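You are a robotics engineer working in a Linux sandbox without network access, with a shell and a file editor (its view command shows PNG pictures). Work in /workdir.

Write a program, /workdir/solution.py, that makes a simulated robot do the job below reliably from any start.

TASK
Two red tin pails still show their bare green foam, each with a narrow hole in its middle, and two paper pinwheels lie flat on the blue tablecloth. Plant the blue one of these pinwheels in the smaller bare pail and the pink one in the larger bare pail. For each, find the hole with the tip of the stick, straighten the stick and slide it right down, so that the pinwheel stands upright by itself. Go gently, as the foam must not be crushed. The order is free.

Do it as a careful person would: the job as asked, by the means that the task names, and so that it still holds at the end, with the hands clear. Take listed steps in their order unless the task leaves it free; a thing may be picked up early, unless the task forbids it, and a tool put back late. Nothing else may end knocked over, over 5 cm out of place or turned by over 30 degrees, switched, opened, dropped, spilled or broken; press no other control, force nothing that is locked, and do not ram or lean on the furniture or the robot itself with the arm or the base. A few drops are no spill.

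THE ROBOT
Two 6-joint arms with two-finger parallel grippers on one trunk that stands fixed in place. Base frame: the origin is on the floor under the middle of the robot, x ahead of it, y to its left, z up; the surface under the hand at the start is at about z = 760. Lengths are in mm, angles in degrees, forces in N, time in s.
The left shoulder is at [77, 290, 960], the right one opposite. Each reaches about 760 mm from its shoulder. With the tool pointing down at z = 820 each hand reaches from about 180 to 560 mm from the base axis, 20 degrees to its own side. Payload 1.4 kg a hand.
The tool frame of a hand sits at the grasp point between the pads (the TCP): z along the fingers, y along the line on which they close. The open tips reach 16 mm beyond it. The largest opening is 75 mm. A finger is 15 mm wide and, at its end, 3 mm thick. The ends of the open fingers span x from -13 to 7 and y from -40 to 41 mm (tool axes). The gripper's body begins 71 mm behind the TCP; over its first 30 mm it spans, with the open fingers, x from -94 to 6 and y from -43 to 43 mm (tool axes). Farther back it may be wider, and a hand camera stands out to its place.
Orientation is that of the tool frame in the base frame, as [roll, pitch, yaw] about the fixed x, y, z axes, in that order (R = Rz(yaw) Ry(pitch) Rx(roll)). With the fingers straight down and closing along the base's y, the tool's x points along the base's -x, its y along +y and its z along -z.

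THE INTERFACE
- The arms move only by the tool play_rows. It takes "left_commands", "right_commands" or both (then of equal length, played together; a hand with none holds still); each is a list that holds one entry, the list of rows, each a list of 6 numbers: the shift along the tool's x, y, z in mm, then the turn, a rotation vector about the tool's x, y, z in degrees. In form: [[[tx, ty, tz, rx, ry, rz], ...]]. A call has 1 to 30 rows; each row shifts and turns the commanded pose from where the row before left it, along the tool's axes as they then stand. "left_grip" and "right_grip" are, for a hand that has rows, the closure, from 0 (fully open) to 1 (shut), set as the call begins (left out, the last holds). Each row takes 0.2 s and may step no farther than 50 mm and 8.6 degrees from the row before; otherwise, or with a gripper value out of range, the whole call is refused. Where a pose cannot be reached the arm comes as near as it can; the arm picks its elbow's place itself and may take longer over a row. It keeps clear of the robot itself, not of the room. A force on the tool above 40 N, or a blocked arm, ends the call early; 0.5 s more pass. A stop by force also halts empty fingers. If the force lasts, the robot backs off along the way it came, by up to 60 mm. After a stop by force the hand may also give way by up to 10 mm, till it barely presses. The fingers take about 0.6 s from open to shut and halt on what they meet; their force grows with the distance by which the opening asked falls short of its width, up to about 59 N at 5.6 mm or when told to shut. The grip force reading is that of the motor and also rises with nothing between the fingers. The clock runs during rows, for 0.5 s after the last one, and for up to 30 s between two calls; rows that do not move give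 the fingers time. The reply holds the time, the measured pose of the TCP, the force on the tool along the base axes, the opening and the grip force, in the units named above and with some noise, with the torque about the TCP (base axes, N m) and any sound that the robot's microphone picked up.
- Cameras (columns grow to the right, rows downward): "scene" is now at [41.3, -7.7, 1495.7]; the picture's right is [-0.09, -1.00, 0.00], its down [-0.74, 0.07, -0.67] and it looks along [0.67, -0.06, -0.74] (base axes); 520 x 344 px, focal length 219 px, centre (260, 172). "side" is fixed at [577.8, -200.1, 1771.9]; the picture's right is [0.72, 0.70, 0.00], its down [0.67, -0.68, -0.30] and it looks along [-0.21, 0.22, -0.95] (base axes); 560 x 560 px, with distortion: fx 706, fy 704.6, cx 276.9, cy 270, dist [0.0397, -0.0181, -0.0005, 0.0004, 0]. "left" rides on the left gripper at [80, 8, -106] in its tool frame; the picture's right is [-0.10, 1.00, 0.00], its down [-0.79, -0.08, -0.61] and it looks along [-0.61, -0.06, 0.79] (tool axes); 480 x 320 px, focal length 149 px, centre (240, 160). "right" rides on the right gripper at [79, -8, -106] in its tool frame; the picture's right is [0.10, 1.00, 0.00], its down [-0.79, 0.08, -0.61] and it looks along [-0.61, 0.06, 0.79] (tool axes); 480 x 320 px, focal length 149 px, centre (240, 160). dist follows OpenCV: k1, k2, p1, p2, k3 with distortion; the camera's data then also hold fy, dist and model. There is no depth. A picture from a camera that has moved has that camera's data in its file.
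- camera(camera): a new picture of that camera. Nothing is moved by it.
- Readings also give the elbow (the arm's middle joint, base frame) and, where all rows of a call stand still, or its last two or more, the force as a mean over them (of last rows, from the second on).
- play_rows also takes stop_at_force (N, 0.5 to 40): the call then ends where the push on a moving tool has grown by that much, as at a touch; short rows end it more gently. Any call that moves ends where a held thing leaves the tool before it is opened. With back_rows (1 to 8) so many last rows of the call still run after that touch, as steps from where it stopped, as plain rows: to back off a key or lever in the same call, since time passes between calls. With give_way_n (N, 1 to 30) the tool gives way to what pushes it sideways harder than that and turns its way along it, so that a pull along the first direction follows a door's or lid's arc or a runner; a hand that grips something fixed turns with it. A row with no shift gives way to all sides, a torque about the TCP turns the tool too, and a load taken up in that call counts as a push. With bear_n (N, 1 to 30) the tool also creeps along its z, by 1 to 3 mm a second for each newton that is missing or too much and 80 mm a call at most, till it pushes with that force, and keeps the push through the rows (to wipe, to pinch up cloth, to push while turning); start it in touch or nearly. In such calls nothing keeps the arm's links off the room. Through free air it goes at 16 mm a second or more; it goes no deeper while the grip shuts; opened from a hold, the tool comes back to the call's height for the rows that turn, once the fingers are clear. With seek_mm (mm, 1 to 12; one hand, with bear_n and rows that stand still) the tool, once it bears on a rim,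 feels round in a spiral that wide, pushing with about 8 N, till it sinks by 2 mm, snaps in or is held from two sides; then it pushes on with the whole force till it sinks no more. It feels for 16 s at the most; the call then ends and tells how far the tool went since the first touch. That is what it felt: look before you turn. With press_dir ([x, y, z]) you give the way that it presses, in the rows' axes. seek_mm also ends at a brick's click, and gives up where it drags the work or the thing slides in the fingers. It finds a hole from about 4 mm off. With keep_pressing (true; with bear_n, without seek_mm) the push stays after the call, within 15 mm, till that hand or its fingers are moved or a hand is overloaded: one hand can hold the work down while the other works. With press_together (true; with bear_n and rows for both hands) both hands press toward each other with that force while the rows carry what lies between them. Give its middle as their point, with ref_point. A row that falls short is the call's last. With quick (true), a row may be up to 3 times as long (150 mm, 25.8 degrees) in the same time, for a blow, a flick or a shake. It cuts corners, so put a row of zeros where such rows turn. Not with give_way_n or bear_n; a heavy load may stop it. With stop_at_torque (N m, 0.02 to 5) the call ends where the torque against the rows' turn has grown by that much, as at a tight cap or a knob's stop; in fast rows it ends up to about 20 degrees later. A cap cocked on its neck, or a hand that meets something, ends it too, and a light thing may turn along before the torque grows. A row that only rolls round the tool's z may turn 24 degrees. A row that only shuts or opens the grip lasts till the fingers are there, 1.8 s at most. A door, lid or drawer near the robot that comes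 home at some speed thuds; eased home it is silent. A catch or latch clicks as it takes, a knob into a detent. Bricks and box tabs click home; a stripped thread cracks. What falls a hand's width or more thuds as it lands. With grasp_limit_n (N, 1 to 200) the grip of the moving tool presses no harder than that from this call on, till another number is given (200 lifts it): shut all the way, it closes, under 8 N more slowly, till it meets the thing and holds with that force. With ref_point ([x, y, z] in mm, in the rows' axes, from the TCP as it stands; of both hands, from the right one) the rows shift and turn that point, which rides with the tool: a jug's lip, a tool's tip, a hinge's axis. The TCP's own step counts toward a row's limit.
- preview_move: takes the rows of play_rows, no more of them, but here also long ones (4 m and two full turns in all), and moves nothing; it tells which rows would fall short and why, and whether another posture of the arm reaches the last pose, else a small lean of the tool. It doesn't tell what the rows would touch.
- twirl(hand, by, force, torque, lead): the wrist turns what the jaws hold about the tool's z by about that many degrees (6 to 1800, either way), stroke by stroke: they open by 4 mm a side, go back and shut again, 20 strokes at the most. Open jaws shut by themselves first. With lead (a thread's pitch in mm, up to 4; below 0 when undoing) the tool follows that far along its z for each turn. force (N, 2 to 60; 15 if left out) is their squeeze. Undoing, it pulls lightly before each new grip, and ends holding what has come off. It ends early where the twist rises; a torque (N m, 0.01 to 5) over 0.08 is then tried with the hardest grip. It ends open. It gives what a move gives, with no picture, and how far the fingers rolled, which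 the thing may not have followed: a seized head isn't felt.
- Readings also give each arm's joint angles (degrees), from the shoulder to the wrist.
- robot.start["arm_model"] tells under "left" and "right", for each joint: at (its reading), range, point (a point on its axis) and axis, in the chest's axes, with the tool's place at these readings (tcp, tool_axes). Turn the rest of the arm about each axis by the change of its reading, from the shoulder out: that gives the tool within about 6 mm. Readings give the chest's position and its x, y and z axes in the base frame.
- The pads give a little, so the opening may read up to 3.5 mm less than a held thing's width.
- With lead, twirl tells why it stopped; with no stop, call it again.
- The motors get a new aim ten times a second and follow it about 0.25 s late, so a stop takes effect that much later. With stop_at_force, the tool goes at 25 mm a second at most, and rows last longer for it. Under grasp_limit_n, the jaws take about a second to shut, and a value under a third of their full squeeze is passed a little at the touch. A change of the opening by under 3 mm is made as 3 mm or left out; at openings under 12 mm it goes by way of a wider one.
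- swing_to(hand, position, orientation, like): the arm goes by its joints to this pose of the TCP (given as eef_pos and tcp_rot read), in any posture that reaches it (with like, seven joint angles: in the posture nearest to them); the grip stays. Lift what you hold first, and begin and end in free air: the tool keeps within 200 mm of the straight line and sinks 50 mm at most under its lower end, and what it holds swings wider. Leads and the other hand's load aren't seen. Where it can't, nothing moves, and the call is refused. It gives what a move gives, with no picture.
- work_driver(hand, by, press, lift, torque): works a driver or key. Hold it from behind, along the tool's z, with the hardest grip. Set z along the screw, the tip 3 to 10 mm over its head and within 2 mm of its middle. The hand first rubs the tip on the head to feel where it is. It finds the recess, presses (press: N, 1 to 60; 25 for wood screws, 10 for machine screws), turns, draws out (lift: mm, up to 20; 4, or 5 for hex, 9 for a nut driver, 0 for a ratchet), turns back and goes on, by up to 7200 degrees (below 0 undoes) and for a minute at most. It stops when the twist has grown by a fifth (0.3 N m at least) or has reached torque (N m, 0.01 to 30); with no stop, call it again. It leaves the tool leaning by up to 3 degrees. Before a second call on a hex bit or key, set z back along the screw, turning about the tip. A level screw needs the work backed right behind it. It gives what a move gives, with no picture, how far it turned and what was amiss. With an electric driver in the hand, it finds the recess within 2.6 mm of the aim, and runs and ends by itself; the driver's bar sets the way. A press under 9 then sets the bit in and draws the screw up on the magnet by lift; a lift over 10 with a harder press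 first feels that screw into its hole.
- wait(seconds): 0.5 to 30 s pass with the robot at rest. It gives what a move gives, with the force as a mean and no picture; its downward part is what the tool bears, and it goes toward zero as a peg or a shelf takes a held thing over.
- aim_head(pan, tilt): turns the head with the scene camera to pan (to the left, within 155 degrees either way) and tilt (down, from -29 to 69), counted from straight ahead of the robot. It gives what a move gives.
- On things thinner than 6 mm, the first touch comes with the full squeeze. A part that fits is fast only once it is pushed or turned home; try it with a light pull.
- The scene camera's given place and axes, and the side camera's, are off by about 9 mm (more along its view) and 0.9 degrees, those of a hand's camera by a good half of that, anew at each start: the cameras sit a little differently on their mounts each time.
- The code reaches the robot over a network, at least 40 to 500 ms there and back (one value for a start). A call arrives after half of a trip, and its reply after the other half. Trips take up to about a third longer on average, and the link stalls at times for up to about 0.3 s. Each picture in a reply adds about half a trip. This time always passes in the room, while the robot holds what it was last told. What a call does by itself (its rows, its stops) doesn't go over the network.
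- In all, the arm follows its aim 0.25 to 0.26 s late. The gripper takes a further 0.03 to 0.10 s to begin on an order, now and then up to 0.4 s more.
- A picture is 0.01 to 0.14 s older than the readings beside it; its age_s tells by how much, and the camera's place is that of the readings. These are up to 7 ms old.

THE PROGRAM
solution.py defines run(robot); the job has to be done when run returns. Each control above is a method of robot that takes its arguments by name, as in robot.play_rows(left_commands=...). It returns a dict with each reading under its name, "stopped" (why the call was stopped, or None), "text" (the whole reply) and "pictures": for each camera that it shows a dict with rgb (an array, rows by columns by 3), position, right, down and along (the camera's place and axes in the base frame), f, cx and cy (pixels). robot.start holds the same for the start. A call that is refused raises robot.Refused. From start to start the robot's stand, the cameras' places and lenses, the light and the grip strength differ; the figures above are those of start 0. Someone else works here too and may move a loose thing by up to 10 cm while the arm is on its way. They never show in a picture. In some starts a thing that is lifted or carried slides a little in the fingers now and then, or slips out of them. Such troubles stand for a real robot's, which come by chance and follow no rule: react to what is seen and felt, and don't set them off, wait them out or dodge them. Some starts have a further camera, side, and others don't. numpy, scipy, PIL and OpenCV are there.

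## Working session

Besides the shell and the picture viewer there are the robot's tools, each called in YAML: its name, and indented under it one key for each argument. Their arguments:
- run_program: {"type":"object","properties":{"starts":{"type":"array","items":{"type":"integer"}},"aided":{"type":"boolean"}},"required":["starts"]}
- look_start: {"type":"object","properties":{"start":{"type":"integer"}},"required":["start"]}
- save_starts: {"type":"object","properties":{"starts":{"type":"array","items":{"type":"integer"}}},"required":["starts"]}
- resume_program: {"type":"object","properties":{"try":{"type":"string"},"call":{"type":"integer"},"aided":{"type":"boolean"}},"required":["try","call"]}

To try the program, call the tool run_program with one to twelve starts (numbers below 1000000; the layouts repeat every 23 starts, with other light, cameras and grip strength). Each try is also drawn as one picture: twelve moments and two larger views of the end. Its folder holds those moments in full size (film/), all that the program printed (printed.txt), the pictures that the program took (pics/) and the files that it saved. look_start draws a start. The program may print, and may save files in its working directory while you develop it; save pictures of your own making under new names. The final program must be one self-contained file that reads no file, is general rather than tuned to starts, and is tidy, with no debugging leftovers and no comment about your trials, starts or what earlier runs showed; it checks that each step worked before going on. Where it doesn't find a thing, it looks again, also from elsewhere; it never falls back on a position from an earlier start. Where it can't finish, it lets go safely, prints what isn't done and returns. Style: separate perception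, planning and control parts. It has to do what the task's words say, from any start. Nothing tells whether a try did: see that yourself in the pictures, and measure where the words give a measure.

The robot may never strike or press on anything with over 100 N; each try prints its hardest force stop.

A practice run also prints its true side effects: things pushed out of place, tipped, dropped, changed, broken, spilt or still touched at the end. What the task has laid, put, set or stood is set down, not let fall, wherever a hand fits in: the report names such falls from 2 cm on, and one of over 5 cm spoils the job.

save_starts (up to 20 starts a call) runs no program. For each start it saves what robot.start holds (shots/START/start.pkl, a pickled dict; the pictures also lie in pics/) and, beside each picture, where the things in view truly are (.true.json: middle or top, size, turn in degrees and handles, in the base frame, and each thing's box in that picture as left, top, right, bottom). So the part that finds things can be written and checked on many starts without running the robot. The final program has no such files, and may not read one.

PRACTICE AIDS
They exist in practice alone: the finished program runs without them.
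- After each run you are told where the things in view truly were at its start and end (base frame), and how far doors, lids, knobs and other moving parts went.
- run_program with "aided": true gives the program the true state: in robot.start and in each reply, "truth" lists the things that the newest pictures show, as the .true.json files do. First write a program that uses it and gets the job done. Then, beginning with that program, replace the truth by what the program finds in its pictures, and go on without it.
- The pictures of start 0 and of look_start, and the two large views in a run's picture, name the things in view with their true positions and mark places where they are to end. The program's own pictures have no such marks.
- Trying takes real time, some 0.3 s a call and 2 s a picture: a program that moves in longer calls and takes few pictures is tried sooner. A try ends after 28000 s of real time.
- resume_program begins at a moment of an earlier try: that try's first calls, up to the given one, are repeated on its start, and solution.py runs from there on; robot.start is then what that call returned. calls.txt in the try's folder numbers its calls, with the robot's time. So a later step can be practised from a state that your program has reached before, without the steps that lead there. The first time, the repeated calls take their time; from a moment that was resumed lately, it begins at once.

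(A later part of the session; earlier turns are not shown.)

```bash
cd /workdir && cat src/p1_perception.py
```

```text
# ======================================================================================
# Perception
# ======================================================================================

class View:
    """One picture with its camera's place and axes (columns: right, down, along)."""

    def __init__(self, rgb, p, R, focal, centre):
        self.rgb, self.p, self.R, self.focal, self.centre = rgb, p, R, focal, centre
        self.size = np.array(rgb.shape[1::-1])

    @classmethod
    def of(cls, picture):
        return cls(np.asarray(picture["rgb"], np.float32), np.array(picture["position"], float),
                   frame(picture["along"], picture["right"]), float(picture["f"]),
                   np.array([picture["cx"], picture["cy"]]) - 0.5)

    def placed(self, p, R):
        return View(self.rgb, p, R, self.focal, self.centre)

    def depth(self, points):
        return (points - self.p) @ self.R[:, 2]

    def project(self, points):
        local = (points - self.p) @ self.R
        return self.centre + self.focal * local[..., :2] / np.maximum(local[..., 2:], 1.0)

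    def rays(self, pixels):
        flat = (np.asarray(pixels, float) - self.centre) / self.focal
        return np.concatenate([flat, np.ones_like(flat[..., :1])], axis=-1) @ self.R.T

    def on_level(self, pixels, height):
        rays = self.rays(pixels)
        return self.p + rays * (height - self.p[2]) / np.minimum(rays[..., 2:], -0.02)

    def shows(self, pixels, margin=0.0):
        return np.all((pixels >= margin) & (pixels <= self.size - 1 - margin), axis=-1)

    def beyond_circle(self, pixels, centre, radius):
        """By how many pixels each pixel lies outside the picture of a level circle."""
        steps = np.array([[0, 0], [0.1, 0], [0, 0.1]])[:, None]
        reach = norm(self.on_level(pixels + steps, centre[2]) - centre)
        return 0.1 * (reach[0] - radius) / (np.hypot(*(reach[1:] - reach[0])) + 1e-9)


def blur(image, sigma):
    return cv2.GaussianBlur(image, (0, 0), sigma)


def sample(image, pixels, order=1):
    if image.ndim == 3:
        return np.stack([sample(image[..., c], pixels, order) for c in range(3)], axis=-1)
    return ndimage.map_coordinates(image, [pixels[..., 1], pixels[..., 0]], order=order,
                                   mode="nearest")


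def peak(values, positions):
    """Where each row of values is greatest, to a fraction of the step between positions."""
    i = np.clip(values.argmax(axis=1), 1, values.shape[1] - 2)
    a, b, c = (values[np.arange(len(values)), i + k] for k in (-1, 0, 1))
    shift = np.clip(0.5 * (a - c) / np.minimum(a - 2 * b + c, -1e-9), -1, 1)
    return positions[i] + shift * (positions[1] - positions[0])


def is_red(rgb):
    return (rgb[..., 0] > 1.4 * rgb[..., 1] + 1) & (rgb[..., 0] > 1.4 * rgb[..., 2])


def is_cloth(rgb):
    return (rgb[..., 2] > 2.2 * rgb[..., 0]) & (rgb[..., 2] > 1.15 * rgb[..., 1])


# ---------------------------------------------------------------------------- pails

@dataclass
class Foam:
    """A foam's mouth as one view shows it; the view is turned so that the foam lies level."""
    view: View
    mouth: np.ndarray
    hole_seen: bool
    misfit: float

    def local_view(self):
        """The view, placed relative to the mouth."""
        return self.view.placed(self.view.p - self.mouth, self.view.R)


def foam_outlines(view):
    """For each green patch, the points of its edge where it borders on the red of a pail."""
    smooth = blur(view.rgb, 1.0)
    red, green, blue = np.moveaxis(smooth, 2, 0)
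    mask = green - np.maximum(red, blue) > 0.1 * green + 1.5
    labels, _ = ndimage.label(ndimage.binary_opening(mask, iterations=2))
    contrast = blur(view.rgb[..., 1] - 0.3 * view.rgb[..., 0], 0.6)
    steps = np.arange(-3, 3.6, 0.25)
    outlines = []
    for label in np.flatnonzero(np.bincount(labels.ravel()) > 120):
        if label == 0:
            continue
        patch = ndimage.binary_fill_holes(labels == label).astype(np.uint8)
        contours, _ = cv2.findContours(patch, cv2.RETR_EXTERNAL, cv2.CHAIN_APPROX_NONE)
        edge = max(contours, key=len)[:, 0].astype(float)
        soft = blur(patch.astype(np.float32), 2.5)
        out = -unit(np.stack([sample(slope, edge) for slope in np.gradient(soft)[::-1]], axis=1))
        keep = view.shows(edge, 3) & is_red(sample(smooth, edge + 3.5 * out))
        if keep.sum() < 25:
            continue
        edge, out = edge[keep], out[keep]
        profile = sample(contrast, edge[:, None] + steps[:, None] * out[:, None], order=3)
        outlines.append(edge + peak(-np.gradient(profile, axis=1), steps)[:, None] * out)
    return outlines


def fit_foam(view, kind, outline, hole=None, lean_doubt=5 * DEG, height_doubt=20.0):
    """Fit the foam's round top, part hidden by the pail's rim, to its outline and its hole."""
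    height = TABLE + kind.foam_height
    weight = np.sqrt(min(1.0, 40 / len(outline))) / 0.25

    def unpack(x):
        return view.placed(view.p, rotation([x[3], x[4], 0]) @ view.R), x[:3]

    def outline_misfit(x):
        level, mouth = unpack(x)
        rim = mouth + [x[5], x[6], kind.rim_height - kind.foam_height - 2]
        return np.maximum(level.beyond_circle(outline, mouth, kind.foam_radius),
                          level.beyond_circle(outline, rim, kind.rim_radius - 4))

    def misfit(x):
        level, mouth = unpack(x)
        edge = outline_misfit(x)
        parts = [weight * edge / (1 + (edge / 0.7) ** 2) ** 0.25,
                 [(x[2] - height) / height_doubt], x[3:5] / lean_doubt, x[5:] / 3]
        if hole is not None:
            parts.append((level.project(mouth) - hole) / 0.1)
        return np.concatenate(parts)

    middle = view.on_level(outline.mean(axis=0), height)
    toward = unit(across(view.p - middle, UP))
    fits = [least_squares(misfit, np.r_[middle + shift * kind.foam_radius * toward, np.zeros(4)],
                          x_scale=[1, 1, 1, 0.01, 0.01, 1, 1], max_nfev=40) for shift in (0, 0.7)]
    best = min(fits, key=lambda fit: fit.cost).x
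    return Foam(*unpack(best), hole is not None, np.percentile(np.abs(outline_misfit(best)), 75))


def find_hole(foam):
    """The middle of the dark spot in the foam, if enough of it is in sight."""
    view = foam.view
    expected = view.project(foam.mouth)
    scale = view.focal / view.depth(foam.mouth)
    reach = int(1.6 * HOLE_RADIUS * scale + 3)
    search = reach + int(8 * scale)
    grid = np.moveaxis(np.mgrid[-search:search + 1, -search:search + 1], 0, -1)[..., ::-1]
    pixels = grid + np.round(expected)
    inside = view.shows(pixels)
    if inside.mean() < 0.3:
        return None
    rgb = sample(view.rgb, pixels)
    soft = blur(rgb, 0.8)
    level = np.median(soft[inside], axis=0)
    pale = soft[..., 0] + soft[..., 2] > 1.35 * (level[0] + level[2]) + 6
    valid = inside & ~ndimage.binary_dilation(pale, iterations=2)
    dark = np.where(valid, blur(rgb[..., 1], max(0.8, 1.5 * scale)), np.inf)
    darkest = pixels[np.unravel_index(dark.argmin(), dark.shape)]
    near = valid & (norm(pixels - darkest) <= reach)
    if near.sum() < 20:
        return None
    points, green = pixels[near], rgb[near][:, 1] / max(level[1], 1.0)

    def cover(x, where):
        centre = view.on_level(x[:2], foam.mouth[2])
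        return 0.5 - 0.5 * np.tanh(view.beyond_circle(where, centre, HOLE_RADIUS) / x[2])

    def misfit(x):
        return (x[4] + (points - darkest) @ x[5:]) * (1 - x[3] * cover(x, points)) - green

    fit = least_squares(misfit, np.r_[darkest + 0.05, 1.2, 0.8, 1, 0, 0], max_nfev=30,
                        bounds=([-np.inf] * 2 + [0.5, 0] + [-np.inf] * 3,
                                [np.inf] * 2 + [2.5, 1.2] + [np.inf] * 3)).x
    whole = cover(fit, pixels.reshape(-1, 2)).sum()
    if fit[3] < 0.45 or cover(fit, points).sum() < 0.55 * whole:
        return None
    return fit[:2]


def survey_pails(view):
    """The mouth of each bare pail in a picture from afar."""
    found = {}
    for outline, kind in product(foam_outlines(view), (SMALL, LARGE)):
        if view.rays(outline.mean(axis=0))[2] > -0.3:
            continue
        foam = fit_foam(view, kind, outline, lean_doubt=0.1 * DEG, height_doubt=1.0)
        off_level = abs(foam.mouth[2] - TABLE - kind.foam_height)
        if foam.misfit < 1.2 and off_level < 12 and len(outline) > 50:
            if kind not in found or foam.misfit < found[kind].misfit:
                found[kind] = foam
    return {kind: foam.mouth for kind, foam in found.items()}


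def locate_foam(view, kind, expected, within=140.0):
    """The foam of the pail near an expected place, seen from close by."""
    def distance(outline):
        return angle_between(view.rays(outline.mean(axis=0)), expected - view.p)

    for outline in sorted(foam_outlines(view), key=distance)[:2]:
        if view.rays(outline.mean(axis=0))[2] > -0.1:
            continue
        foam = fit_foam(view, kind, outline)
        hole = find_hole(foam)
        if hole is not None:
            exact = fit_foam(view, kind, outline, hole)
            if exact.misfit < foam.misfit + 0.3:
                foam = exact
        if foam.misfit < 1.0 and norm(foam.mouth - expected) < within:
            return foam
    return None


# ---------------------------------------------------------------------------- sticks

@dataclass
class Trace:
    """A stick in a picture: two pixels on its axis, the first at its visible lower end."""
    ends: np.ndarray
    tip_seen: bool
    cover: float        # share of the expected length that stands out clearly

    def plane(self, view):
        return unit(np.cross(*view.rays(self.ends)))


def plainness(rgb):
    """From 0 to 1, how well each pixel could be the white of a stick, lit or shaded."""
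    rgb = blur(rgb, 0.4)
    low, high, mean = rgb.min(axis=2), rgb.max(axis=2) + 1, rgb.mean(axis=2)
    neutral = 2 - 12 * np.abs(rgb[..., 1] - mean) / (mean + 5)
    pale = (low / high - 0.25) / 0.15
    light = np.percentile(low, 90)
    lit = (low - 0.05 * light) / 8
    thin = 6 * cv2.morphologyEx(low, cv2.MORPH_TOPHAT, np.ones((5, 5))) / light - 0.5
    return np.clip(np.maximum(np.minimum(np.minimum(neutral, pale), lit), thin), 0, 1)


def telling(step, tint):
    """A step in colour with its change of brightness played down, as shade makes one too."""
    return 0.05 * step + 0.95 * across(step, tint)


class Strip:
    """The band of a picture in which a stick is expected, by rows along it and offsets across."""

    def __init__(self, view, pixels, depths, on_cloth):
        self.on_cloth = on_cloth        # if so, a stick is paler than what lies on both its sides
        self.view, self.origin, self.way = view, pixels[0], unit(pixels[-1] - pixels[0])
        self.side = np.array([-self.way[1], self.way[0]])
        self.marks = norm(pixels - self.origin)
        self.rows = np.arange(0, self.marks[-1])
        self.share = self.rows / self.rows[-1] - 0.5
        self.scale = np.interp(self.rows, self.marks, view.focal / depths)
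        slant = (self.origin - view.centre) @ self.side / view.focal
        self.half = STICK_RADIUS * self.scale * np.hypot(1, slant)
        self.white = blur(view.rgb.min(axis=2), 0.5)
        self.plain = plainness(view.rgb)

    def pixels(self, rows, offsets):
        return self.origin + rows[..., None] * self.way + offsets[..., None] * self.side

    def read(self, image, offsets):
        return sample(image, self.pixels(self.rows, offsets))

    def votes(self, offsets):
        """How much, from 0 to 1, each row looks like a stick at these offsets."""
        if self.on_cloth:
            beside = [self.read(self.white, offsets + sign * (self.half + 2)) for sign in (-1, 1)]
            white = self.read(self.white, offsets)
            paler = np.clip((white - np.maximum(*beside)) / (0.4 * white + 5), 0, 1)
            return paler * self.read(self.plain, offsets)
        votes = 0.0
        for sign in (-1, 1):
            inside, outside = (offsets + sign * np.maximum(self.half + k, 0) for k in (-1.5, 1.5))
            inner = self.read(self.view.rgb, inside)
            step = self.read(self.view.rgb, outside) - inner
            contrast = np.sqrt(dot(telling(step, unit(inner)), step)) / (0.06 * norm(inner) + 12)
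            votes = votes + np.minimum(contrast, 1) * self.read(self.plain, inside) / 2
        return votes * self.read(self.plain, offsets)

    def best_line(self, doubt):
        """Offsets of the straight line that gathers the most votes."""
        reach = doubt * self.scale.max() + 2
        offsets = np.arange(-reach, reach, 0.5)
        votes = self.votes(offsets[:, None] + 0 * self.rows) ** 2
        best, line = -1.0, None
        for slope in np.arange(-1, 1.001, 1 / len(self.rows)) * min(0.35 * self.rows[-1], 2 * reach):
            moved = np.arange(len(offsets))[:, None] + np.round(2 * slope * self.share).astype(int)
            score = np.take_along_axis(votes, np.clip(moved, 0, len(offsets) - 1), 0).sum(axis=1)
            if score.max() > best:
                best, line = score.max(), offsets[score.argmax()] + slope * self.share
        return line

    def centred(self, line, used):
        """Move a line till both edges of the stick are equally far from it."""
        def colour(offsets):
            return sum(self.read(self.view.rgb, offsets + k) for k in (-0.5, 0.5))[..., used, :] / 2

        signs = np.array([[-1.0], [1.0]])
        terms = np.stack(np.broadcast_arrays(1.0, self.share[used], signs), axis=-1).reshape(-1, 3)
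        tint, widen = unit(colour(line) + 1e-3), 0.0
        for _ in range(10):
            edge = line + signs * (self.half + widen)
            inner = colour(edge - signs * np.minimum(self.half, 2.2))
            step = ndimage.uniform_filter1d(colour(edge + 2.7 * signs) - inner, 3, axis=1)
            contrast = dot(telling(step, tint), step) + 1
            outside = np.clip(dot(telling(step, tint), colour(edge) - inner) / contrast, -0.2, 1.2)
            shift = (2.4 * signs * (0.5 - outside)).ravel()
            weight = np.minimum(contrast.ravel(), 600) / 600 / (1 + (shift / 0.6) ** 2)
            fit = np.linalg.solve(terms.T * weight @ terms + np.diag([0.1, 0.02, 2.0]),
                                  terms.T * weight @ shift - [0, 0, 2.0 * widen])
            line, widen = line + fit[0] + fit[1] * self.share, widen + fit[2]
        return line

    def end_near(self, line, row):
        """The row, to a fraction, at which the pale line begins."""
        rows = row + np.arange(-4, 3.1, 0.25)
        offsets = np.polyval(np.polyfit(self.rows, line, 1), rows)[:, None]
        pixels = self.pixels(rows[:, None], offsets + np.array([-0.3, 0, 0.3]) * self.half[row])
        return peak(np.gradient(sample(self.white, pixels, 3).mean(axis=1))[None], rows)[0]


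def trace_stick(view, stick, length, doubt, on_cloth=False):
    """Find the lowest part of a stick within some mm of where it is expected."""
    stations = np.arange(-doubt - 12, length, 1.0)
    points = stick.at(stations)
    pixels, depths = view.project(points), view.depth(points)
    keep = (depths > 30) & view.shows(pixels, 0.5)
    if keep.sum() < 25 or norm(pixels[keep][-1] - pixels[keep][0]) < 15:
        return None
    strip = Strip(view, pixels[keep], depths[keep], on_cloth)
    line = strip.best_line(doubt)
    votes = strip.votes(line)
    first = int(np.cumsum((votes - 0.3)[::-1])[::-1].argmax())
    good = (votes > 0.4) & (strip.rows > first + strip.half)
    if good.sum() < 10:
        return None
    line = strip.centred(line, good)
    rows = np.array([strip.end_near(line, first), strip.rows[good][-1]])
    ends = strip.pixels(rows, np.polyval(np.polyfit(strip.rows, line, 1), rows))
    expected = np.sum(np.interp(strip.rows, strip.marks, stations[keep]) > 0)
    return Trace(ends, bool(first >= 2 and view.shows(ends[0], 2.5)), good.sum() / max(expected, 1))


def stick_at_rest(view, kind, ends, slope=LYING_SLOPE):
    """The stick with its tip on the cloth and a given slope that a line in a picture shows."""
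    tip = view.on_level(ends[0], TABLE + STICK_RADIUS)
    far = view.on_level(ends[1], tip[2])
    for _ in range(6):
        far = view.on_level(ends[1], tip[2] + np.tan(slope) * norm((far - tip)[:2]))
    axis = unit(far - tip)
    return Stick(kind, tip, axis, unit(across(-UP, axis)))


def lying_stick(view, expected, doubt, longer=0.0):
    """A lying stick seen from close by, or None; its tip may be some way beyond the expected one."""
    trace = trace_stick(view, expected.moved(-longer * expected.axis), 150 + longer, doubt,
                        on_cloth=True)
    if trace is None or not trace.tip_seen or trace.cover < 0.25:
        return None
    end, far = trace.ends
    way = unit(far - end)
    behind_pail = is_red(sample(view.rgb, end - np.outer([3, 5], way))).any()
    if behind_pail and (end - view.project(expected.at(12.0))) @ way > 0:
        end = end + way * ((view.project(expected.tip) - end) @ way)
    return stick_at_rest(view, expected.kind, [end, far])


def likeness(view, smooth, stick, white):
    """How well a picture bears out a pinwheel: paper of its colour round the hub, cloth beyond."""
    sideways = np.cross(stick.axis, stick.facing)
    angles = np.r_[-140:141:20] * DEG
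    ring = np.outer(np.cos(angles), stick.axis) + np.outer(np.sin(angles), sideways)
    hub = stick.at(stick.kind.length - HUB_INSET) + 0.6 * VANE_OFFSET * stick.facing
    pixels = view.project(hub + np.concatenate([24 * ring, 42 * ring]))
    red, green, blue = (sample(smooth, pixels) / white).T
    if stick.kind is PINK:
        paper = (red > 1.1 * green) & (red > 1.05 * blue) & (red < 2.4 * green)
    else:
        paper = (blue > 1.03 * red) & (blue < 2.4 * red) & (green > red)
    paper = np.mean(paper & (green > 0.15) & view.shows(pixels))
    beyond = sample(smooth, view.project(hub + 1.15 * stick.kind.vane_radius * ring))
    return paper + 0.4 * np.mean(is_cloth(beyond) | is_red(beyond))


def survey_pinwheels(view):
    """Each loose pinwheel in a picture from afar: a thin white line on the cloth, with vanes."""
    white = view.rgb.min(axis=2)
    width = 2 * int(10 * view.focal / (view.p[2] - TABLE)) + 1
    ground = cv2.morphologyEx(white, cv2.MORPH_OPEN, np.ones((max(width, 5),) * 2))
    thin = (white - ground > 0.5 * white) & (white - ground > 0.25 * np.percentile(white, 90))
    smooth = blur(view.rgb, 0.8)
    lines = cv2.HoughLinesP(thin.astype(np.uint8), 1, DEG, 12, minLineLength=14, maxLineGap=2)
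    found = {}
    for line in [] if lines is None else lines.reshape(-1, 2, 2).astype(float):
        way = unit(line[1] - line[0])
        on_line = line[0] + np.outer(np.linspace(0, 1, 12), line[1] - line[0])
        beside = sample(smooth, on_line + np.outer([-width, width], [-way[1], way[0]])[:, None])
        too_far = norm(view.on_level(line, TABLE)[:, :2]).max() > WORK_RADIUS
        if too_far or np.mean(is_cloth(beside) | is_red(beside)) < 0.5:
            continue
        tint = unit(np.median(sample(view.rgb, on_line), axis=0)) * 400
        for ends in (line, line[::-1]):
            trace = Trace(ends, False, 0.0)
            for _ in range(2):
                if trace:
                    rough = stick_at_rest(view, PINK, trace.ends)
                    trace = trace_stick(view, rough.moved(-60 * rough.axis), 220, 10, on_cloth=True)
            for kind in (PINK, BLUE) if trace else ():
                stick = stick_at_rest(view, kind, trace.ends)
                score = 0.3 * trace.cover + max(
                    likeness(view, smooth, stick.moved(-hidden * stick.axis), tint) - 0.003 * hidden
                    for hidden in (0, 20, 40))
                if score > max(0.9, found.get(kind, (0,))[0]):
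                    found[kind] = (score, stick)
    return {kind: stick for kind, (_, stick) in found.items()}


def stick_in_hand(view, expected):
    """The held stick, in the tool's axes, from a view placed in those; None if it isn't seen.

    One view shows how far the stick has slid along itself, but not how far it has pivoted.
    """
    trace = trace_stick(view, expected, norm(expected.tip) - 25, doubt=20)
    if trace is None or trace.cover < 0.2:
        return None
    if not trace.tip_seen:
        return expected
    grip = expected.nearest(np.zeros(3))
    ends = view.p + np.outer(np.arange(90, 240, 0.5), unit(view.rays(trace.ends[0])))
    best = np.argmin(angle_between(grip - ends, expected.axis))
    axis = unit(grip - ends[best])
    tip = ends[best] + 0.6 * STICK_RADIUS * axis
    return Stick(expected.kind, tip, axis, unit(across(expected.facing, axis)))


def stands_in_hole(view, kind, axis=UP):
    """Whether a view, placed relative to a mouth, shows a stick that rises out of it."""
    trace = trace_stick(view, Stick(kind, np.zeros(3), axis, heading(0.0)), length=70, doubt=12)
    if trace is None or trace.cover < 0.5:
        return False
    plane = trace.plane(view)
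    return abs(plane @ view.p) < 8 and abs(plane @ axis) < np.sin(6 * DEG)


def crossing(views, traces, expected):
    """The stick in which the planes seen by two views cross."""
    normals = [trace.plane(view) for view, trace in zip(views, traces)]
    axis = unit(np.cross(*normals))
    axis *= np.sign(axis @ expected.axis)
    point = np.linalg.solve(np.array(normals + [axis]),
                            [normals[0] @ views[0].p, normals[1] @ views[1].p, 0.0])
    tip = point + axis * ((expected.tip - point) @ axis)
    for view, trace in zip(views, traces):
        if trace.tip_seen:
            ray = unit(view.rays(trace.ends[0]))
            level = across(ray, axis)
            end = view.p + ray * ((point - view.p) @ level) / (level @ level)
            tip = point + axis * ((end - point) @ axis + STICK_RADIUS * abs(ray @ axis) / norm(level))
            break
    return Stick(expected.kind, tip, axis, unit(across(expected.facing, axis)))


def held_stick(views, tool, load):
    """The stick in a tool's fingers as two views show it, or None; it may have pivoted there."""
    def fit(guess, doubt):
        length = min(80, (tool.p - guess.tip) @ guess.axis - 15)
        traces = [trace_stick(view, guess, length, doubt) for view in views]
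        if None in traces or not any(trace.tip_seen for trace in traces):
            return 0.0, guess
        stick = crossing(views, traces, guess)
        if norm(stick.nearest(tool.p) - tool.p) > 28 or not 60 < norm(stick.tip - tool.p) < 170:
            return 0.0, guess
        return min(trace.cover for trace in traces), stick

    expected, best = tool.carry(load), (0.45, None)
    for pivot in np.array([0, 12, 24, 36, -12, 48]) * DEG:
        guess = expected.turned(pivot * tool.R[:, 1], expected.nearest(tool.p))
        cover, stick = fit(guess, doubt=22)
        if norm(stick.tip - guess.tip) > 8:
            cover, stick = fit(stick, doubt=10)
        if cover > 0.8:
            return stick
        if cover > best[0]:
            best = (cover, stick)
    return best[1]
```

```bash
cd /workdir && cat src/p2a_chain.py src/p2b_planning.py src/p3a_arm.py
```

```text
# ======================================================================================
# Planning
# ======================================================================================

class Chain:
    """Kinematics of one arm: a yaw joint, three pitch joints and two crossing wrist joints."""

    def __init__(self, start, side):
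        model = start["arm_model"][side]
        chest, origin = np.array(start["chest axes"]), np.array(start["chest position"])
        self.moving = [i for i, (low, high) in enumerate(model["range"]) if high > low]
        self.home = np.array(model["at"])[self.moving] * DEG
        self.limits = np.array(model["range"])[self.moving] * DEG
        self.points = origin + np.array(model["point"])[self.moving] @ chest
        self.axes = unit(np.array(model["axis"])[self.moving] @ chest)
        tool = np.array(model["tool_axes"]) @ chest
        self.tool = Pose(origin + np.array(model["tcp"]) @ chest, frame(tool[2], tool[0]))
        camera = start["pictures"][side]
        self.lens = (np.array(camera["position"]) - self.tool.p) @ self.tool.R
        self.lens_axes = self.tool.R.T @ frame(camera["along"], camera["right"])
        self.lens_reach = (camera["cy"] + 3) / camera["f"]      # tangent to its picture's top

    def forward(self, q):
        """Tool position and axes, and the joints' points and axes, for rows of joint angles."""
        q = np.atleast_2d(q)
        R, t = np.tile(np.eye(3), (len(q), 1, 1)), np.zeros((len(q), 3))
        points, axes = [], []
        for point, axis, angle in zip(self.points, self.axes, (q - self.home).T):
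            points.append(t + R @ point)
            axes.append(R @ axis)
            R = R @ rotation(np.outer(angle, axis))
            t = points[-1] - R @ point
        return t + R @ self.tool.p, R @ self.tool.R, np.stack(points, 1), np.stack(axes, 1)

    def inverse(self, p, R):
        """Joint angles for rows of tool poses, and the room left to a joint's limit or full stretch."""
        p, R = np.reshape(p, (-1, 3)), np.reshape(R, (-1, 3, 3))
        base, shoulder, elbow, wrist, p5, p6 = self.points
        yaw, pitch, _, _, a5, a6 = self.axes
        cross = p6 + a6 * dot(p5 - p6, a6)
        turn = R @ self.tool.R.T
        aim = p + turn @ (cross - self.tool.p)
        t1 = angle_about(yaw, cross - base, aim - base)
        back = rotation(np.outer(-t1, yaw))
        aim, turn = base + apply(back, aim - base), back @ turn
        bend = angle_about(a5, pitch, a6)
        t5 = np.sign(bend) * angle_between(pitch, turn @ a6) - bend
        e5 = rotation(np.outer(t5, a5))
        t234 = angle_about(pitch, e5 @ a6, turn @ a6)
        e234 = rotation(np.outer(t234, pitch))
        t6 = angle_about(a6, a5, apply((e234 @ e5).transpose(0, 2, 1), turn @ a5))
        upper, fore = elbow - shoulder, wrist - elbow
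        span = aim - e234 @ (cross - wrist) - shoulder
        cosine = (dot(span, span) - upper @ upper - fore @ fore) / (2 * norm(upper) * norm(fore))
        bend = angle_about(pitch, upper, fore)
        t3 = np.sign(bend) * np.arccos(np.clip(cosine, -1, 1)) - bend
        t2 = angle_about(pitch, upper + rotation(np.outer(t3, pitch)) @ fore, span)
        q = self.home + np.stack([t1, t2, t3, t234 - t2 - t3, t5, t6], axis=1)
        q = (q + np.pi) % (2 * np.pi) - np.pi
        room = np.minimum(q - self.limits[:, 0], self.limits[:, 1] - q).min(axis=1)
        slack = norm(upper) + norm(fore) - norm(span)
        return q, np.minimum(room, (slack - 8) * 0.4 * DEG)

    def solve(self, poses):
        return self.inverse([pose.p for pose in poses], [pose.R for pose in poses])

    def outward(self, pose):
        """The level direction, away from the shoulder, of the plane in which the arm bends."""
        way = unit(np.cross(self.forward(self.solve([pose])[0])[3][0, 1], UP))
        return way * np.sign(way @ (pose.p - self.points[0]))

    def poses(self, q):
        return [Pose(p, R) for p, R in zip(*self.forward(q)[:2])]



# ---------------------------------------------------------------------------- room to move

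def gripper_balls(gap):
    """Balls (x, y, z, radius) that cover a gripper, in the tool's axes; a finger's end is first."""
    y = gap / 2
    half = np.array([[0, y + 2, 9, 9], [-8, y + 6, -12, 13], [-20, y + 8, -34, 20],
                     [-35, y + 8, -58, 26], [-72, 22, -88, 24], [-18, 22, -88, 24]])
    return np.vstack([half, half * [1, -1, 1, 1], [-44, 0, -125, 38], [-44, 0, -165, 40]])


def hand_balls(chain, gap):
    """Balls that cover a gripper, and its camera on a stalk, in the tool's axes."""
    x, y, z = chain.lens
    return np.vstack([gripper_balls(gap), [5, y, -120, 13], [45, y, -120, 12], [x + 4, y, z - 6, 18]])


def pinwheel_balls(stick, start=0.0):
    """Balls that cover the stick from some way above its tip, and all that the vanes sweep."""
    kind = stick.kind
    shaft = stick.at(np.arange(start + STICK_RADIUS, kind.length, 20.0))
    hub = stick.at(kind.length - HUB_INSET) + VANE_OFFSET * stick.facing
    angles = np.r_[0:360:20] * DEG
    ring = np.outer(np.cos(angles), stick.axis) + np.outer(
        np.sin(angles), np.cross(stick.axis, stick.facing))
    paper = hub + np.vstack([(kind.vane_radius - 14) * ring, 0.55 * kind.vane_radius * ring[::2]])
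    return np.vstack([np.c_[shaft, np.full(len(shaft), STICK_RADIUS)],
                      np.c_[paper, np.full(len(paper), 16.0)]])


def placed_balls(p, R, balls):
    """Balls given in the tool's axes, for rows of tool poses."""
    centres = p[:, None] + balls[:, :3] @ R.transpose(0, 2, 1)
    return np.concatenate([centres, np.broadcast_to(balls[:, 3:], centres[..., :1].shape)], axis=-1)


def arm_balls(chain, q, gap, load=None):
    """Balls that cover an arm, and a pinwheel in its hand, for rows of joint angles."""
    p, R, points, _ = chain.forward(q)
    local = hand_balls(chain, gap)
    if load is not None:
        local = np.vstack([local, pinwheel_balls(load)])
    share = np.linspace(0, 1, 6)[:, None]
    links = np.concatenate([points[:, 2:3] * (1 - share) + points[:, 3:4] * share,
                            points[:, 4:5]], axis=1)
    links = np.concatenate([links, np.full(links.shape[:2] + (1,), 45.0)], axis=-1)
    return np.concatenate([placed_balls(p, R, local), links], axis=1)


def gap_between(balls, others):
    """For rows of balls, the least distance to a set of other balls."""
    centres = balls[..., :3].reshape(-1, 3)
    distance = cdist(centres, others[:, :3]) - others[:, 3]
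    return (distance.min(axis=1).reshape(balls.shape[:-1]) - balls[..., 3]).min(axis=-1)


def gap_to_pail(balls, kind, mouth):
    """For rows of balls, the least distance to a pail's wall and its foam."""
    r, z = norm(balls[..., :2] - mouth[:2]), balls[..., 2] - mouth[2] + kind.foam_height
    wall = np.array([kind.rim_radius - kind.foot_radius, kind.rim_height])
    spot = np.stack([r - kind.foot_radius, z], axis=-1)
    to_wall = norm(spot - np.clip(spot @ wall / (wall @ wall), 0, 1)[..., None] * wall)
    inside = spot[..., 0] * wall[1] < z * wall[0]
    to_foam = np.where(inside, z - kind.foam_height, np.inf)
    return (np.minimum(to_wall, to_foam) - balls[..., 3]).min(axis=-1)


class Table:
    """What is known of the things on the table."""

    def __init__(self):
        self.mouths = {}        # of each pail
        self.lying = {}         # pinwheels on the cloth
        self.planted = {}       # pinwheels in their pails
        self.display = np.inf   # the x at which the baskets and crates behind the pails begin

    def update(self, mouths, lying):
        """Take in what was seen from afar; a planted pinwheel goes where its pail has gone."""
        self.lying = lying
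        self.planted = {kind: stick for kind, stick in self.planted.items() if kind not in lying}
        planted = {kind.pail: kind for kind in self.planted}
        for pail, mouth in mouths.items():
            if pail in planted:
                if norm(mouth - self.mouths.get(pail, np.inf)) < 45:
                    continue
                self.planted[planted[pail]].tip = mouth - pail.hole_depth * UP
            self.mouths[pail] = mouth
        if mouths and np.isinf(self.display):
            self.display = max(mouth[0] for mouth in mouths.values()) + 120

    def clearance(self, balls, but=(), others=()):
        """For rows of balls, the least distance to all things but some, and to other balls."""
        x, z, radius = balls[..., 0], balls[..., 2], balls[..., 3]
        behind = np.minimum(np.maximum(self.display - x, z - TABLE - 100), self.display + 130 - x)
        gaps = [(behind - radius).min(axis=-1)]
        if "cloth" not in but:
            gaps.append((z - TABLE - radius).min(axis=-1))
        gaps += [gap_to_pail(balls, kind, mouth) for kind, mouth in self.mouths.items()
                 if kind not in but]
        things = [pinwheel_balls(stick) for stick in [*self.lying.values(), *self.planted.values()]
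                  if stick.kind not in but]
        gaps += [gap_between(balls, thing) for thing in [*things, *others]]
        return np.min(gaps, axis=0)


def rest_pose(chain):
    """Hand down, to its own side and out of the head's view of the table."""
    side = np.sign(chain.points[0][1])
    return Pose(np.array([250.0, 430.0 * side, TABLE + 250]), frame(-UP, [-1.0, 0.0, 0.0]))


def plan_route(chain, table, start, goal, gap, load, others):
    """Joint angles to pass through that keep clear of things, or None."""
    share = np.linspace(0, 1, 13)[:, None]

    def shortfall(vias):
        first = start + (vias[:, None] - start) * share
        q = np.concatenate([first, vias[:, None] + (goal - vias[:, None]) * share[1:]], axis=1)
        balls = arm_balls(chain, q.reshape(-1, 6), gap, load)
        clear = table.clearance(balls, others=others).reshape(len(vias), -1)
        tool = balls[:, 0, :3].reshape(len(vias), -1, 3)
        travel = norm(np.diff(tool, axis=1, prepend=tool[:, :1])).cumsum(axis=1)
        wanted = np.minimum(clear[:, :1] + 0.15 * travel, clear[:, -1:] + 0.15 * (
            travel[:, -1:] - travel))
        return (np.minimum(wanted - 3, 45) - clear).max(axis=1), travel[:, -1]

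    middle = (start + goal) / 2
    if shortfall(middle[None])[0][0] <= 0:
        return [goal]
    random = np.random.default_rng(0)
    for spread in (10, 20, 35):
        vias = start + (goal - start) * random.uniform(0, 1, (150, 1))
        vias += random.normal(size=vias.shape) * spread * DEG
        vias = np.clip(vias, chain.limits[:, 0] + 8 * DEG, chain.limits[:, 1] - 8 * DEG)
        short, length = shortfall(vias)
        cost = np.where(short <= 0, length + 150 * norm(vias - middle), np.inf)
        if np.isfinite(cost.min()):
            return [vias[cost.argmin()], goal]
    return None


# ---------------------------------------------------------------------------- picking up

GRIP_SLANT = 29 * DEG   # of the fingers toward the tip, so that the hand's camera sees the tip
APPROACH_GAP = 36.0     # between the fingers as they come down


@dataclass
class Grasp:
    side: str
    roll: float         # about the stick
    aside: np.ndarray   # so that the fingers, as they shut, draw the stick off the nearest pail

    def pose(self, stick, back=0.0):
        """The tool's pose on the stick, or some way back along the fingers."""
        onto = rotation(self.roll * stick.axis) @ stick.facing
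        z = onto * np.cos(GRIP_SLANT) - stick.axis * np.sin(GRIP_SLANT)
        return Pose(stick.grip + self.aside - back * z, frame(z, -stick.axis))

    def load(self, stick):
        """The stick in the shut fingers, in the tool's axes."""
        return self.pose(stick).inverse().carry(stick.moved(self.aside))


def plan_grasp(chains, table, stick):
    """The hand, and its roll about the stick, with the most room to take a lying pinwheel."""
    nearest = min(table.mouths.values(), key=lambda mouth: norm(mouth - stick.tip))
    sideways = unit(np.cross(stick.axis, UP))
    aside = 3.5 * sideways * np.sign(sideways @ (stick.tip - nearest))
    best = (np.inf, None)
    for side, roll in product(chains, np.r_[-30:31:3] * DEG):
        grasp, chain = Grasp(side, roll, aside), chains[side]
        q, room = chain.solve([grasp.pose(stick, back) for back in (0, 40, 80, 120, 160)])
        clear = table.clearance(arm_balls(chain, q, APPROACH_GAP), but=("cloth", stick.kind)).min()
        reach = norm((table.mouths[stick.kind.pail] - chain.points[0])[:2])
        cost = (abs(roll) / DEG + 2 * max(0, 25 - clear) + 2 * max(0, 12 - room.min() / DEG)
                + 0.2 * reach)
        if room.min() > 2 * DEG and clear > 2 and cost < best[0]:
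            best = (cost, grasp)
    return best[1]


def plan_lift(chain, table, pose, load):
    """Two poses that take a pinwheel off the cloth and out from under the pails' flare."""
    best = (np.inf, [pose.shifted(30 * UP), pose.shifted(160 * UP)])
    for azimuth, length in product(np.r_[0:360:20] * DEG, (0, 25, 50, 75)):
        away = length * heading(azimuth)
        way = [pose.shifted(0.6 * away + 30 * UP), pose.shifted(away + 160 * UP)]
        steps = [pose.shifted((way[0].p - pose.p) * share) for share in (0.5, 1)]
        steps += [way[0].shifted((way[1].p - way[0].p) * share) for share in (0.25, 0.5, 0.75, 1)]
        q, room = chain.solve(steps)
        clear = table.clearance(arm_balls(chain, q, 8, load), but=("cloth",))
        cost = 0.1 * length + np.maximum(0, 25 - clear).sum() + max(0, 8 - room.min() / DEG)
        if room.min() > 0 and cost < best[0]:
            best = (cost, way)
    return best[1]


def plan_set_down(chain, table, load, former):
    """The tool's pose that lays a held pinwheel on the cloth again, near where it lay, or None."""
    R = frame(former.axis, former.facing) @ frame(load.axis, load.facing).T
    best = (np.inf, None)
    for x, y in product(np.r_[-80:81:20], repeat=2):
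        pose = Pose(former.tip + [x, y, 0] - R @ load.tip, R)
        q, room = chain.solve([pose.shifted(above * UP) for above in (0, 50, 100, 150)])
        clear = table.clearance(arm_balls(chain, q, APPROACH_GAP, load), but=("cloth",)).min()
        cost = 0.15 * np.hypot(x, y) + max(0, 30 - clear)
        if room.min() > 2 * DEG and clear > 0 and cost < best[0]:
            best = (cost, pose)
    return best[1]


# ---------------------------------------------------------------------------- planting

STAGES = ((150.0, 85.0), (55.0, 52.0), (8.0, 26.0))    # tip short of the mouth, and above it
ENTRY_LEAN = 6 * DEG    # of the stick, away from the arm, so that the tip's edge dips in first
RUN_IN = 45.0           # height over the mouth from which the tip comes down at it
# A tip that is pressed on the foam slides, so it is aimed short.  Try by try: how far short of the
# mouth, and how far aside.
ENTRY_AIMS = ((2.0, 0.0), (2.0, 0.0), (2.6, 0.7), (2.6, -0.7), (1.2, 0.0), (3.5, 0.0),
              (2.0, 1.4), (2.0, -1.4))
LEAST_SLANT = 17 * DEG  # of the fingers to the stick, for the hand's camera to pass the rim
LAST_DROP = 16.0        # the stick may be let go this far above the hole's bottom at the most


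@dataclass
class Sighting:
    """A held stick as seen relative to the mouth of its hole, and what the arm read meanwhile."""
    stick: Stick
    pose: Pose
    mouth: np.ndarray       # where the arm's readings put it

    def aim(self, tip, axis=UP):
        """The tool's pose that gives the stick a direction and its tip a place by the mouth."""
        turned = self.pose.turned(np.cross(self.stick.axis, axis), self.mouth + self.stick.tip)
        return turned.shifted(tip - self.stick.tip)


def slide_way(chain, pose):
    """The way a pressed tip slides as the joints give: outward, and along the fingers."""
    return unit(chain.outward(pose) + unit(across(pose.R[:, 2], UP)))


def entry_axis(chain, seen):
    """The stick's direction as its tip meets the foam: leaning as far as the arm's reach allows."""
    axes = [unit(UP + lean * chain.outward(seen.pose)) for lean in np.linspace(ENTRY_LEAN, -DEG, 8)]
    room = chain.solve([seen.aim(RUN_IN * UP, axis) for axis in axes])[1]
    return axes[np.argmax(room >= min(6 * DEG, room.max()))]


def upright_pose(load, tip, yaw):
    """The tool's pose that holds a stick upright on a point, the fingers pointing along yaw."""
    R = frame(UP, heading(yaw)) @ frame(load.axis, np.array([0.0, 0.0, 1.0])).T
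    return Pose(tip - R @ load.tip, R)


def stage_pose(load, mouth, yaw, stage):
    short, above = stage
    return upright_pose(load, mouth - short * heading(yaw) + above * UP, yaw)


def clear_of_stick(pose):
    """Where an opened hand goes from an upright stick: back, and up over the pail's rim."""
    return pose.shifted(85 * UP - 65 * unit(across(pose.R[:, 2], UP)))


def watch_poses(chain, mouth):
    """Tool poses within reach whose camera has a mouth in the clear part of its picture."""
    azimuth, elevation, distance, right, down, roll = (v.ravel() for v in np.meshgrid(
        np.r_[90:271:10] * DEG, np.r_[32, 40, 48] * DEG, [175.0, 200.0, 230.0, 265.0],
        [-0.8, -0.4, 0.0, 0.4, 0.8], [-0.7, -0.45], np.r_[0:360:20] * DEG))
    sight = -heading(azimuth) * np.cos(elevation)[:, None] - np.outer(np.sin(elevation), UP)
    ray = unit(np.stack([right, down, np.ones_like(down)], axis=1))
    outer = frame(sight, apply(rotation(sight * roll[:, None]), across(UP, sight)))
    lens_axes = outer @ frame(ray, np.array([0.0, 1.0, 0.0])).transpose(0, 2, 1)
    R = lens_axes @ chain.lens_axes.T
    p = mouth - sight * distance[:, None] - R @ chain.lens
    q, room = chain.inverse(p, R)
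    top = ray * distance[:, None] + 70 * lens_axes[:, 2]
    top = top[:, :2] / top[:, 2:]
    in_sight = (np.abs(top) < [1.4, 0.95]).all(axis=1) & (top[:, 1] < 0.9 * np.abs(top[:, 0]) - 0.1)
    cost = 0.12 * distance + 25 * (1 + lens_axes[:, 2, 2]) + np.maximum(0, 15 - room / DEG)
    keep = (room > 7 * DEG) & in_sight
    return q[keep], azimuth[keep], cost[keep]


@dataclass
class Planting:
    yaw: float              # of the holding hand's fingers
    watch: np.ndarray       # joint angles of the watching arm
    cost: float


def plan_planting(holder, watcher, table, load):
    """How one hand holds the pinwheel over its pail, and from where the other one watches."""
    kind = load.kind
    mouth = table.mouths[kind.pail]
    watch, azimuth, watch_cost = watch_poses(watcher, mouth)
    watch_balls = arm_balls(watcher, watch, 0)
    watch_clear = table.clearance(watch_balls)
    best = None
    for yaw in np.r_[-70:71:10] * DEG:
        heights = [*STAGES, (0.0, RUN_IN), (0.0, 5.0), (0.0, -kind.pail.hole_depth)]
        poses = [stage_pose(load, mouth, yaw, stage) for stage in heights]
        q, room = holder.solve(poses + [clear_of_stick(poses[-1])])
        balls = arm_balls(holder, q[:-1], 8, load)
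        clear = table.clearance(balls, but=(kind.pail, "cloth")).min()
        if room.min() < 0 or clear < 0:
            continue
        cost = 0.5 * max(0, 60 - clear) + 1.5 * max(0, 25 - room.min() / DEG) + 0.05 * abs(yaw) / DEG
        cost += 0.3 * max(0, abs(q[-2, 4] / DEG - 90) - 35)
        standing = pinwheel_balls(poses[-1].carry(load))[None]
        for pail, other in table.mouths.items():
            if pail is not kind.pail and not table.planted:
                nearest = (norm(standing[..., :2] - other[:2]) - standing[..., 3]).min()
                cost += 0.15 * max(0, 200 - nearest)
        apart = np.abs(np.sin(azimuth - yaw))
        hopeful = np.flatnonzero((apart > 0.7) & (watch_clear > 30))
        if not len(hopeful):
            continue
        clear = np.minimum(gap_between(watch_balls[hopeful], balls.reshape(-1, 4)),
                           watch_clear[hopeful])
        total = cost + watch_cost[hopeful] + 50 * (1 - apart[hopeful]) + np.maximum(0, 55 - clear)
        total[clear < 30] = np.inf
        if total.min() < (best.cost if best else np.inf):
            best = Planting(yaw, watch[hopeful[total.argmin()]], total.min())
    return best


def depth_in_reach(load):
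    """How deep a held stick can go into its hole before the gripper nears the rim or the foam."""
    tool, pail = upright_pose(load, np.zeros(3), 0.0), load.kind.pail
    drops = np.arange(0.0, 180.0)
    balls = placed_balls(tool.p - np.outer(drops, UP), np.tile(tool.R, (len(drops), 1, 1)),
                         gripper_balls(2 * STICK_RADIUS))
    return min(drops[np.argmax(gap_to_pail(balls, pail, np.zeros(3)) < 3)], pail.hole_depth)


def fit_to_plant(chain, load):
    """Whether a stick is held with its tip in the hand's sight, and so that it can go right down."""
    _, down, along = (load.tip - chain.lens) @ chain.lens_axes
    return (-down / along < chain.lens_reach and -load.axis[2] > np.sin(LEAST_SLANT)
            and depth_in_reach(load) >= load.kind.pail.hole_depth - LAST_DROP)


# ======================================================================================
# Control
# ======================================================================================

LEAD_LIMIT = np.array([10, 10, 25, 3 * DEG, 3 * DEG, 3 * DEG])
GENTLE_LAG = 11.0       # so much more lag of a hand that is held up makes a push of about 4 N
TURNING_LAG = 10.0      # a free hand that has to turn back may stand still till it lags so much
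FORCE_LIMIT = 8.5       # N as read, of which some 2 N are friction in the joints
EMPTY_GAP = 3.0         # shut fingers that are nearer than this hold nothing


class Trouble(Exception):
    """A step didn't work out."""


class Misheld(Trouble):
    """The pinwheel can't be planted as it lies in the fingers."""


class Arm:
    """One arm: its readings, the pose it was last told, and moves that allow for its friction."""

    def __init__(self, robot, side):
        self.robot, self.side, self.chain = robot, side, Chain(robot.start, side)
        self.read(robot.start)
        self.told = self.pose
        self.load = None        # the held pinwheel, in the tool's axes
        self.lead = np.zeros(6)  # by how much the arm must be told to go beyond its aim

    def read(self, reply):
        turn = Rotation.from_euler("xyz", reply[f"{self.side}_tcp_rot"], degrees=True)
        self.pose = Pose(np.array(reply[f"{self.side}_eef_pos"], float), turn.as_matrix())
        self.q = self.joints(self.pose)
        self.gap = reply[f"{self.side}_opening"]
        self.force = np.array(reply[f"{self.side}_force"])

    def joints(self, pose):
        return self.chain.solve([pose])[0][0]

    def balls(self):
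        return arm_balls(self.chain, self.q, self.gap, self.load)[0]

    def look(self):
        return View.of(self.robot.camera(camera=self.side)["pictures"][self.side])

    def look_in_hand(self):
        """A picture, placed in the tool's axes."""
        return self.look().placed(self.chain.lens, self.chain.lens_axes)

    def tool_of(self, view):
        """The tool's pose in the frame in which a view of its camera is placed."""
        R = view.R @ self.chain.lens_axes.T
        return Pose(view.p - R @ self.chain.lens, R)

    def play(self, poses, **options):
        """Pass through poses, one a row."""
        for first in range(0, len(poses), 30):
            rows, told = [], self.told
            for pose in poses[first:first + 30]:
                step = np.r_[(pose.p - told.p) @ told.R, rotvec_of(told.R.T @ pose.R) / DEG]
                rows.append(step.tolist())
                told = pose
            reply = self.robot.play_rows(**{f"{self.side}_commands": [rows]}, **options)
            self.read(reply)
            self.told = told
            if reply["stopped"] or "out of reach" in reply["text"]:
                self.told = self.pose
                raise Trouble(f"the {self.side} arm was stopped: {reply['stopped'] or 'out of reach'}")

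    def grip(self, gap, **options):
        """Open or shut the fingers, and give them time."""
        self.play([self.told] * 5, **{f"{self.side}_grip": 1 - gap / 75.0}, **options)

    def along(self, path, speed):
        """Follow a finely drawn path at about so many mm a row, easing in and out."""
        steps = np.array([a.error_to(b) for a, b in zip(path, path[1:])])
        rows = np.r_[0, np.maximum(norm(steps[:, :3]), 250 * norm(steps[:, 3:])).cumsum()] / speed
        count = int(np.ceil(1.3 * rows[-1] + 1e-6))
        time = np.arange(1, count + 1) / count
        marks = np.interp(time - 0.11 * np.sin(2 * np.pi * time), rows / max(rows[-1], 1e-9),
                          np.arange(len(path)))
        index = np.minimum(marks.astype(int), len(steps) - 1)
        self.play([path[i].plus(steps[i] * (mark - i)) for i, mark in zip(index, marks)])

    def move(self, goal, speed=15.0):
        self.along([self.told, goal], speed)
        self.lead = self.error(self.told)

    def follow(self, route, speed=20.0):
        """Go by the joints through rows of joint angles."""
        knots = [self.joints(self.told), *route]
        q = np.vstack([np.linspace(a, b, 20)[1:] for a, b in zip(knots, knots[1:])])
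        self.along([self.told, *self.chain.poses(q)], speed)
        self.lead = self.error(self.told)

    def point(self, pose):
        """What is steered: the tip of the held stick, or else the grasp point."""
        return pose.carry(self.load).tip if self.load else pose.p

    def error(self, goal):
        return np.r_[self.point(goal) - self.point(self.pose), self.pose.error_to(goal)[3:]]

    def steer(self, goal, speed, gain):
        """Go toward a pose, and take a share of what is still missing into the lead."""
        told = goal.turned(self.lead[3:], self.point(goal)).shifted(self.lead[:3])
        self.along([self.told, told], speed)
        error = self.error(goal)
        self.lead = np.clip(self.lead + gain * error, -LEAD_LIMIT, LEAD_LIMIT)
        note('steer', self.side, self.point(self.pose), error[:3], error[3:] / DEG, self.lead[:3], self.force)  #DEV
        return error

    def settle(self, goal, within, speed=8.0):
        """Steer until the steered point is within some mm of its place."""
        for _ in range(8):
            if norm(self.steer(goal, speed, gain=0.7)[:3]) < within:
                break

    def touch_down(self, goal, step=3.5):
        """Go toward a pose in short steps, and ease off where something holds the hand up."""
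        start, way, slack = self.pose, self.error(goal), TURNING_LAG

        def pose_at(share):
            return start.turned(share * way[3:], self.point(start)).shifted(share * way[:3])

        count = int(np.ceil(max(norm(way[:3]), 150 * norm(way[3:])) / step))
        for share in np.arange(1, count + 1) / count:
            height = self.point(self.pose)[2]
            error = self.steer(pose_at(share), step / 1.5, np.array([0.4, 0.4, 0, 0.1, 0.1, 0.1]))
            if height - self.point(self.pose)[2] > 0.6 * step:
                self.lead[2] += 0.25 * error[2]
                slack = 3.0
            elif -error[2] > slack:
                self.settle(pose_at(share + (3.5 - error[2]) / way[2]), within=1.5, speed=3)
                return

    def lag(self):
        """How far the steered point is above where it was told to be; a measure of the push."""
        return self.point(self.pose)[2] - self.point(self.told)[2]

    def creep(self, goal, step, turn_gain=0.0):
        """Go down (or up) to a goal's height, steering sideways; stops short if held up.

        The steps all go one way, which keeps the joints' friction, and so the error, steady.
        """
        for _ in range(int(abs(self.error(goal)[2] / step) + 15)):
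            error = self.error(goal)
            if error[2] / step < 0.5 or -np.sign(step) * self.force[2] > FORCE_LIMIT:
                break
            turned = self.told.turned(turn_gain * error[3:], self.point(self.told))
            self.play([turned.shifted(np.r_[0.45 * error[:2], step])])
            note(' steer ', self.side, self.error(goal)[:3], self.error(goal)[3:] / DEG, 'lag', self.lag(), self.force)  #DEV
        self.lead = self.error(self.told)
```

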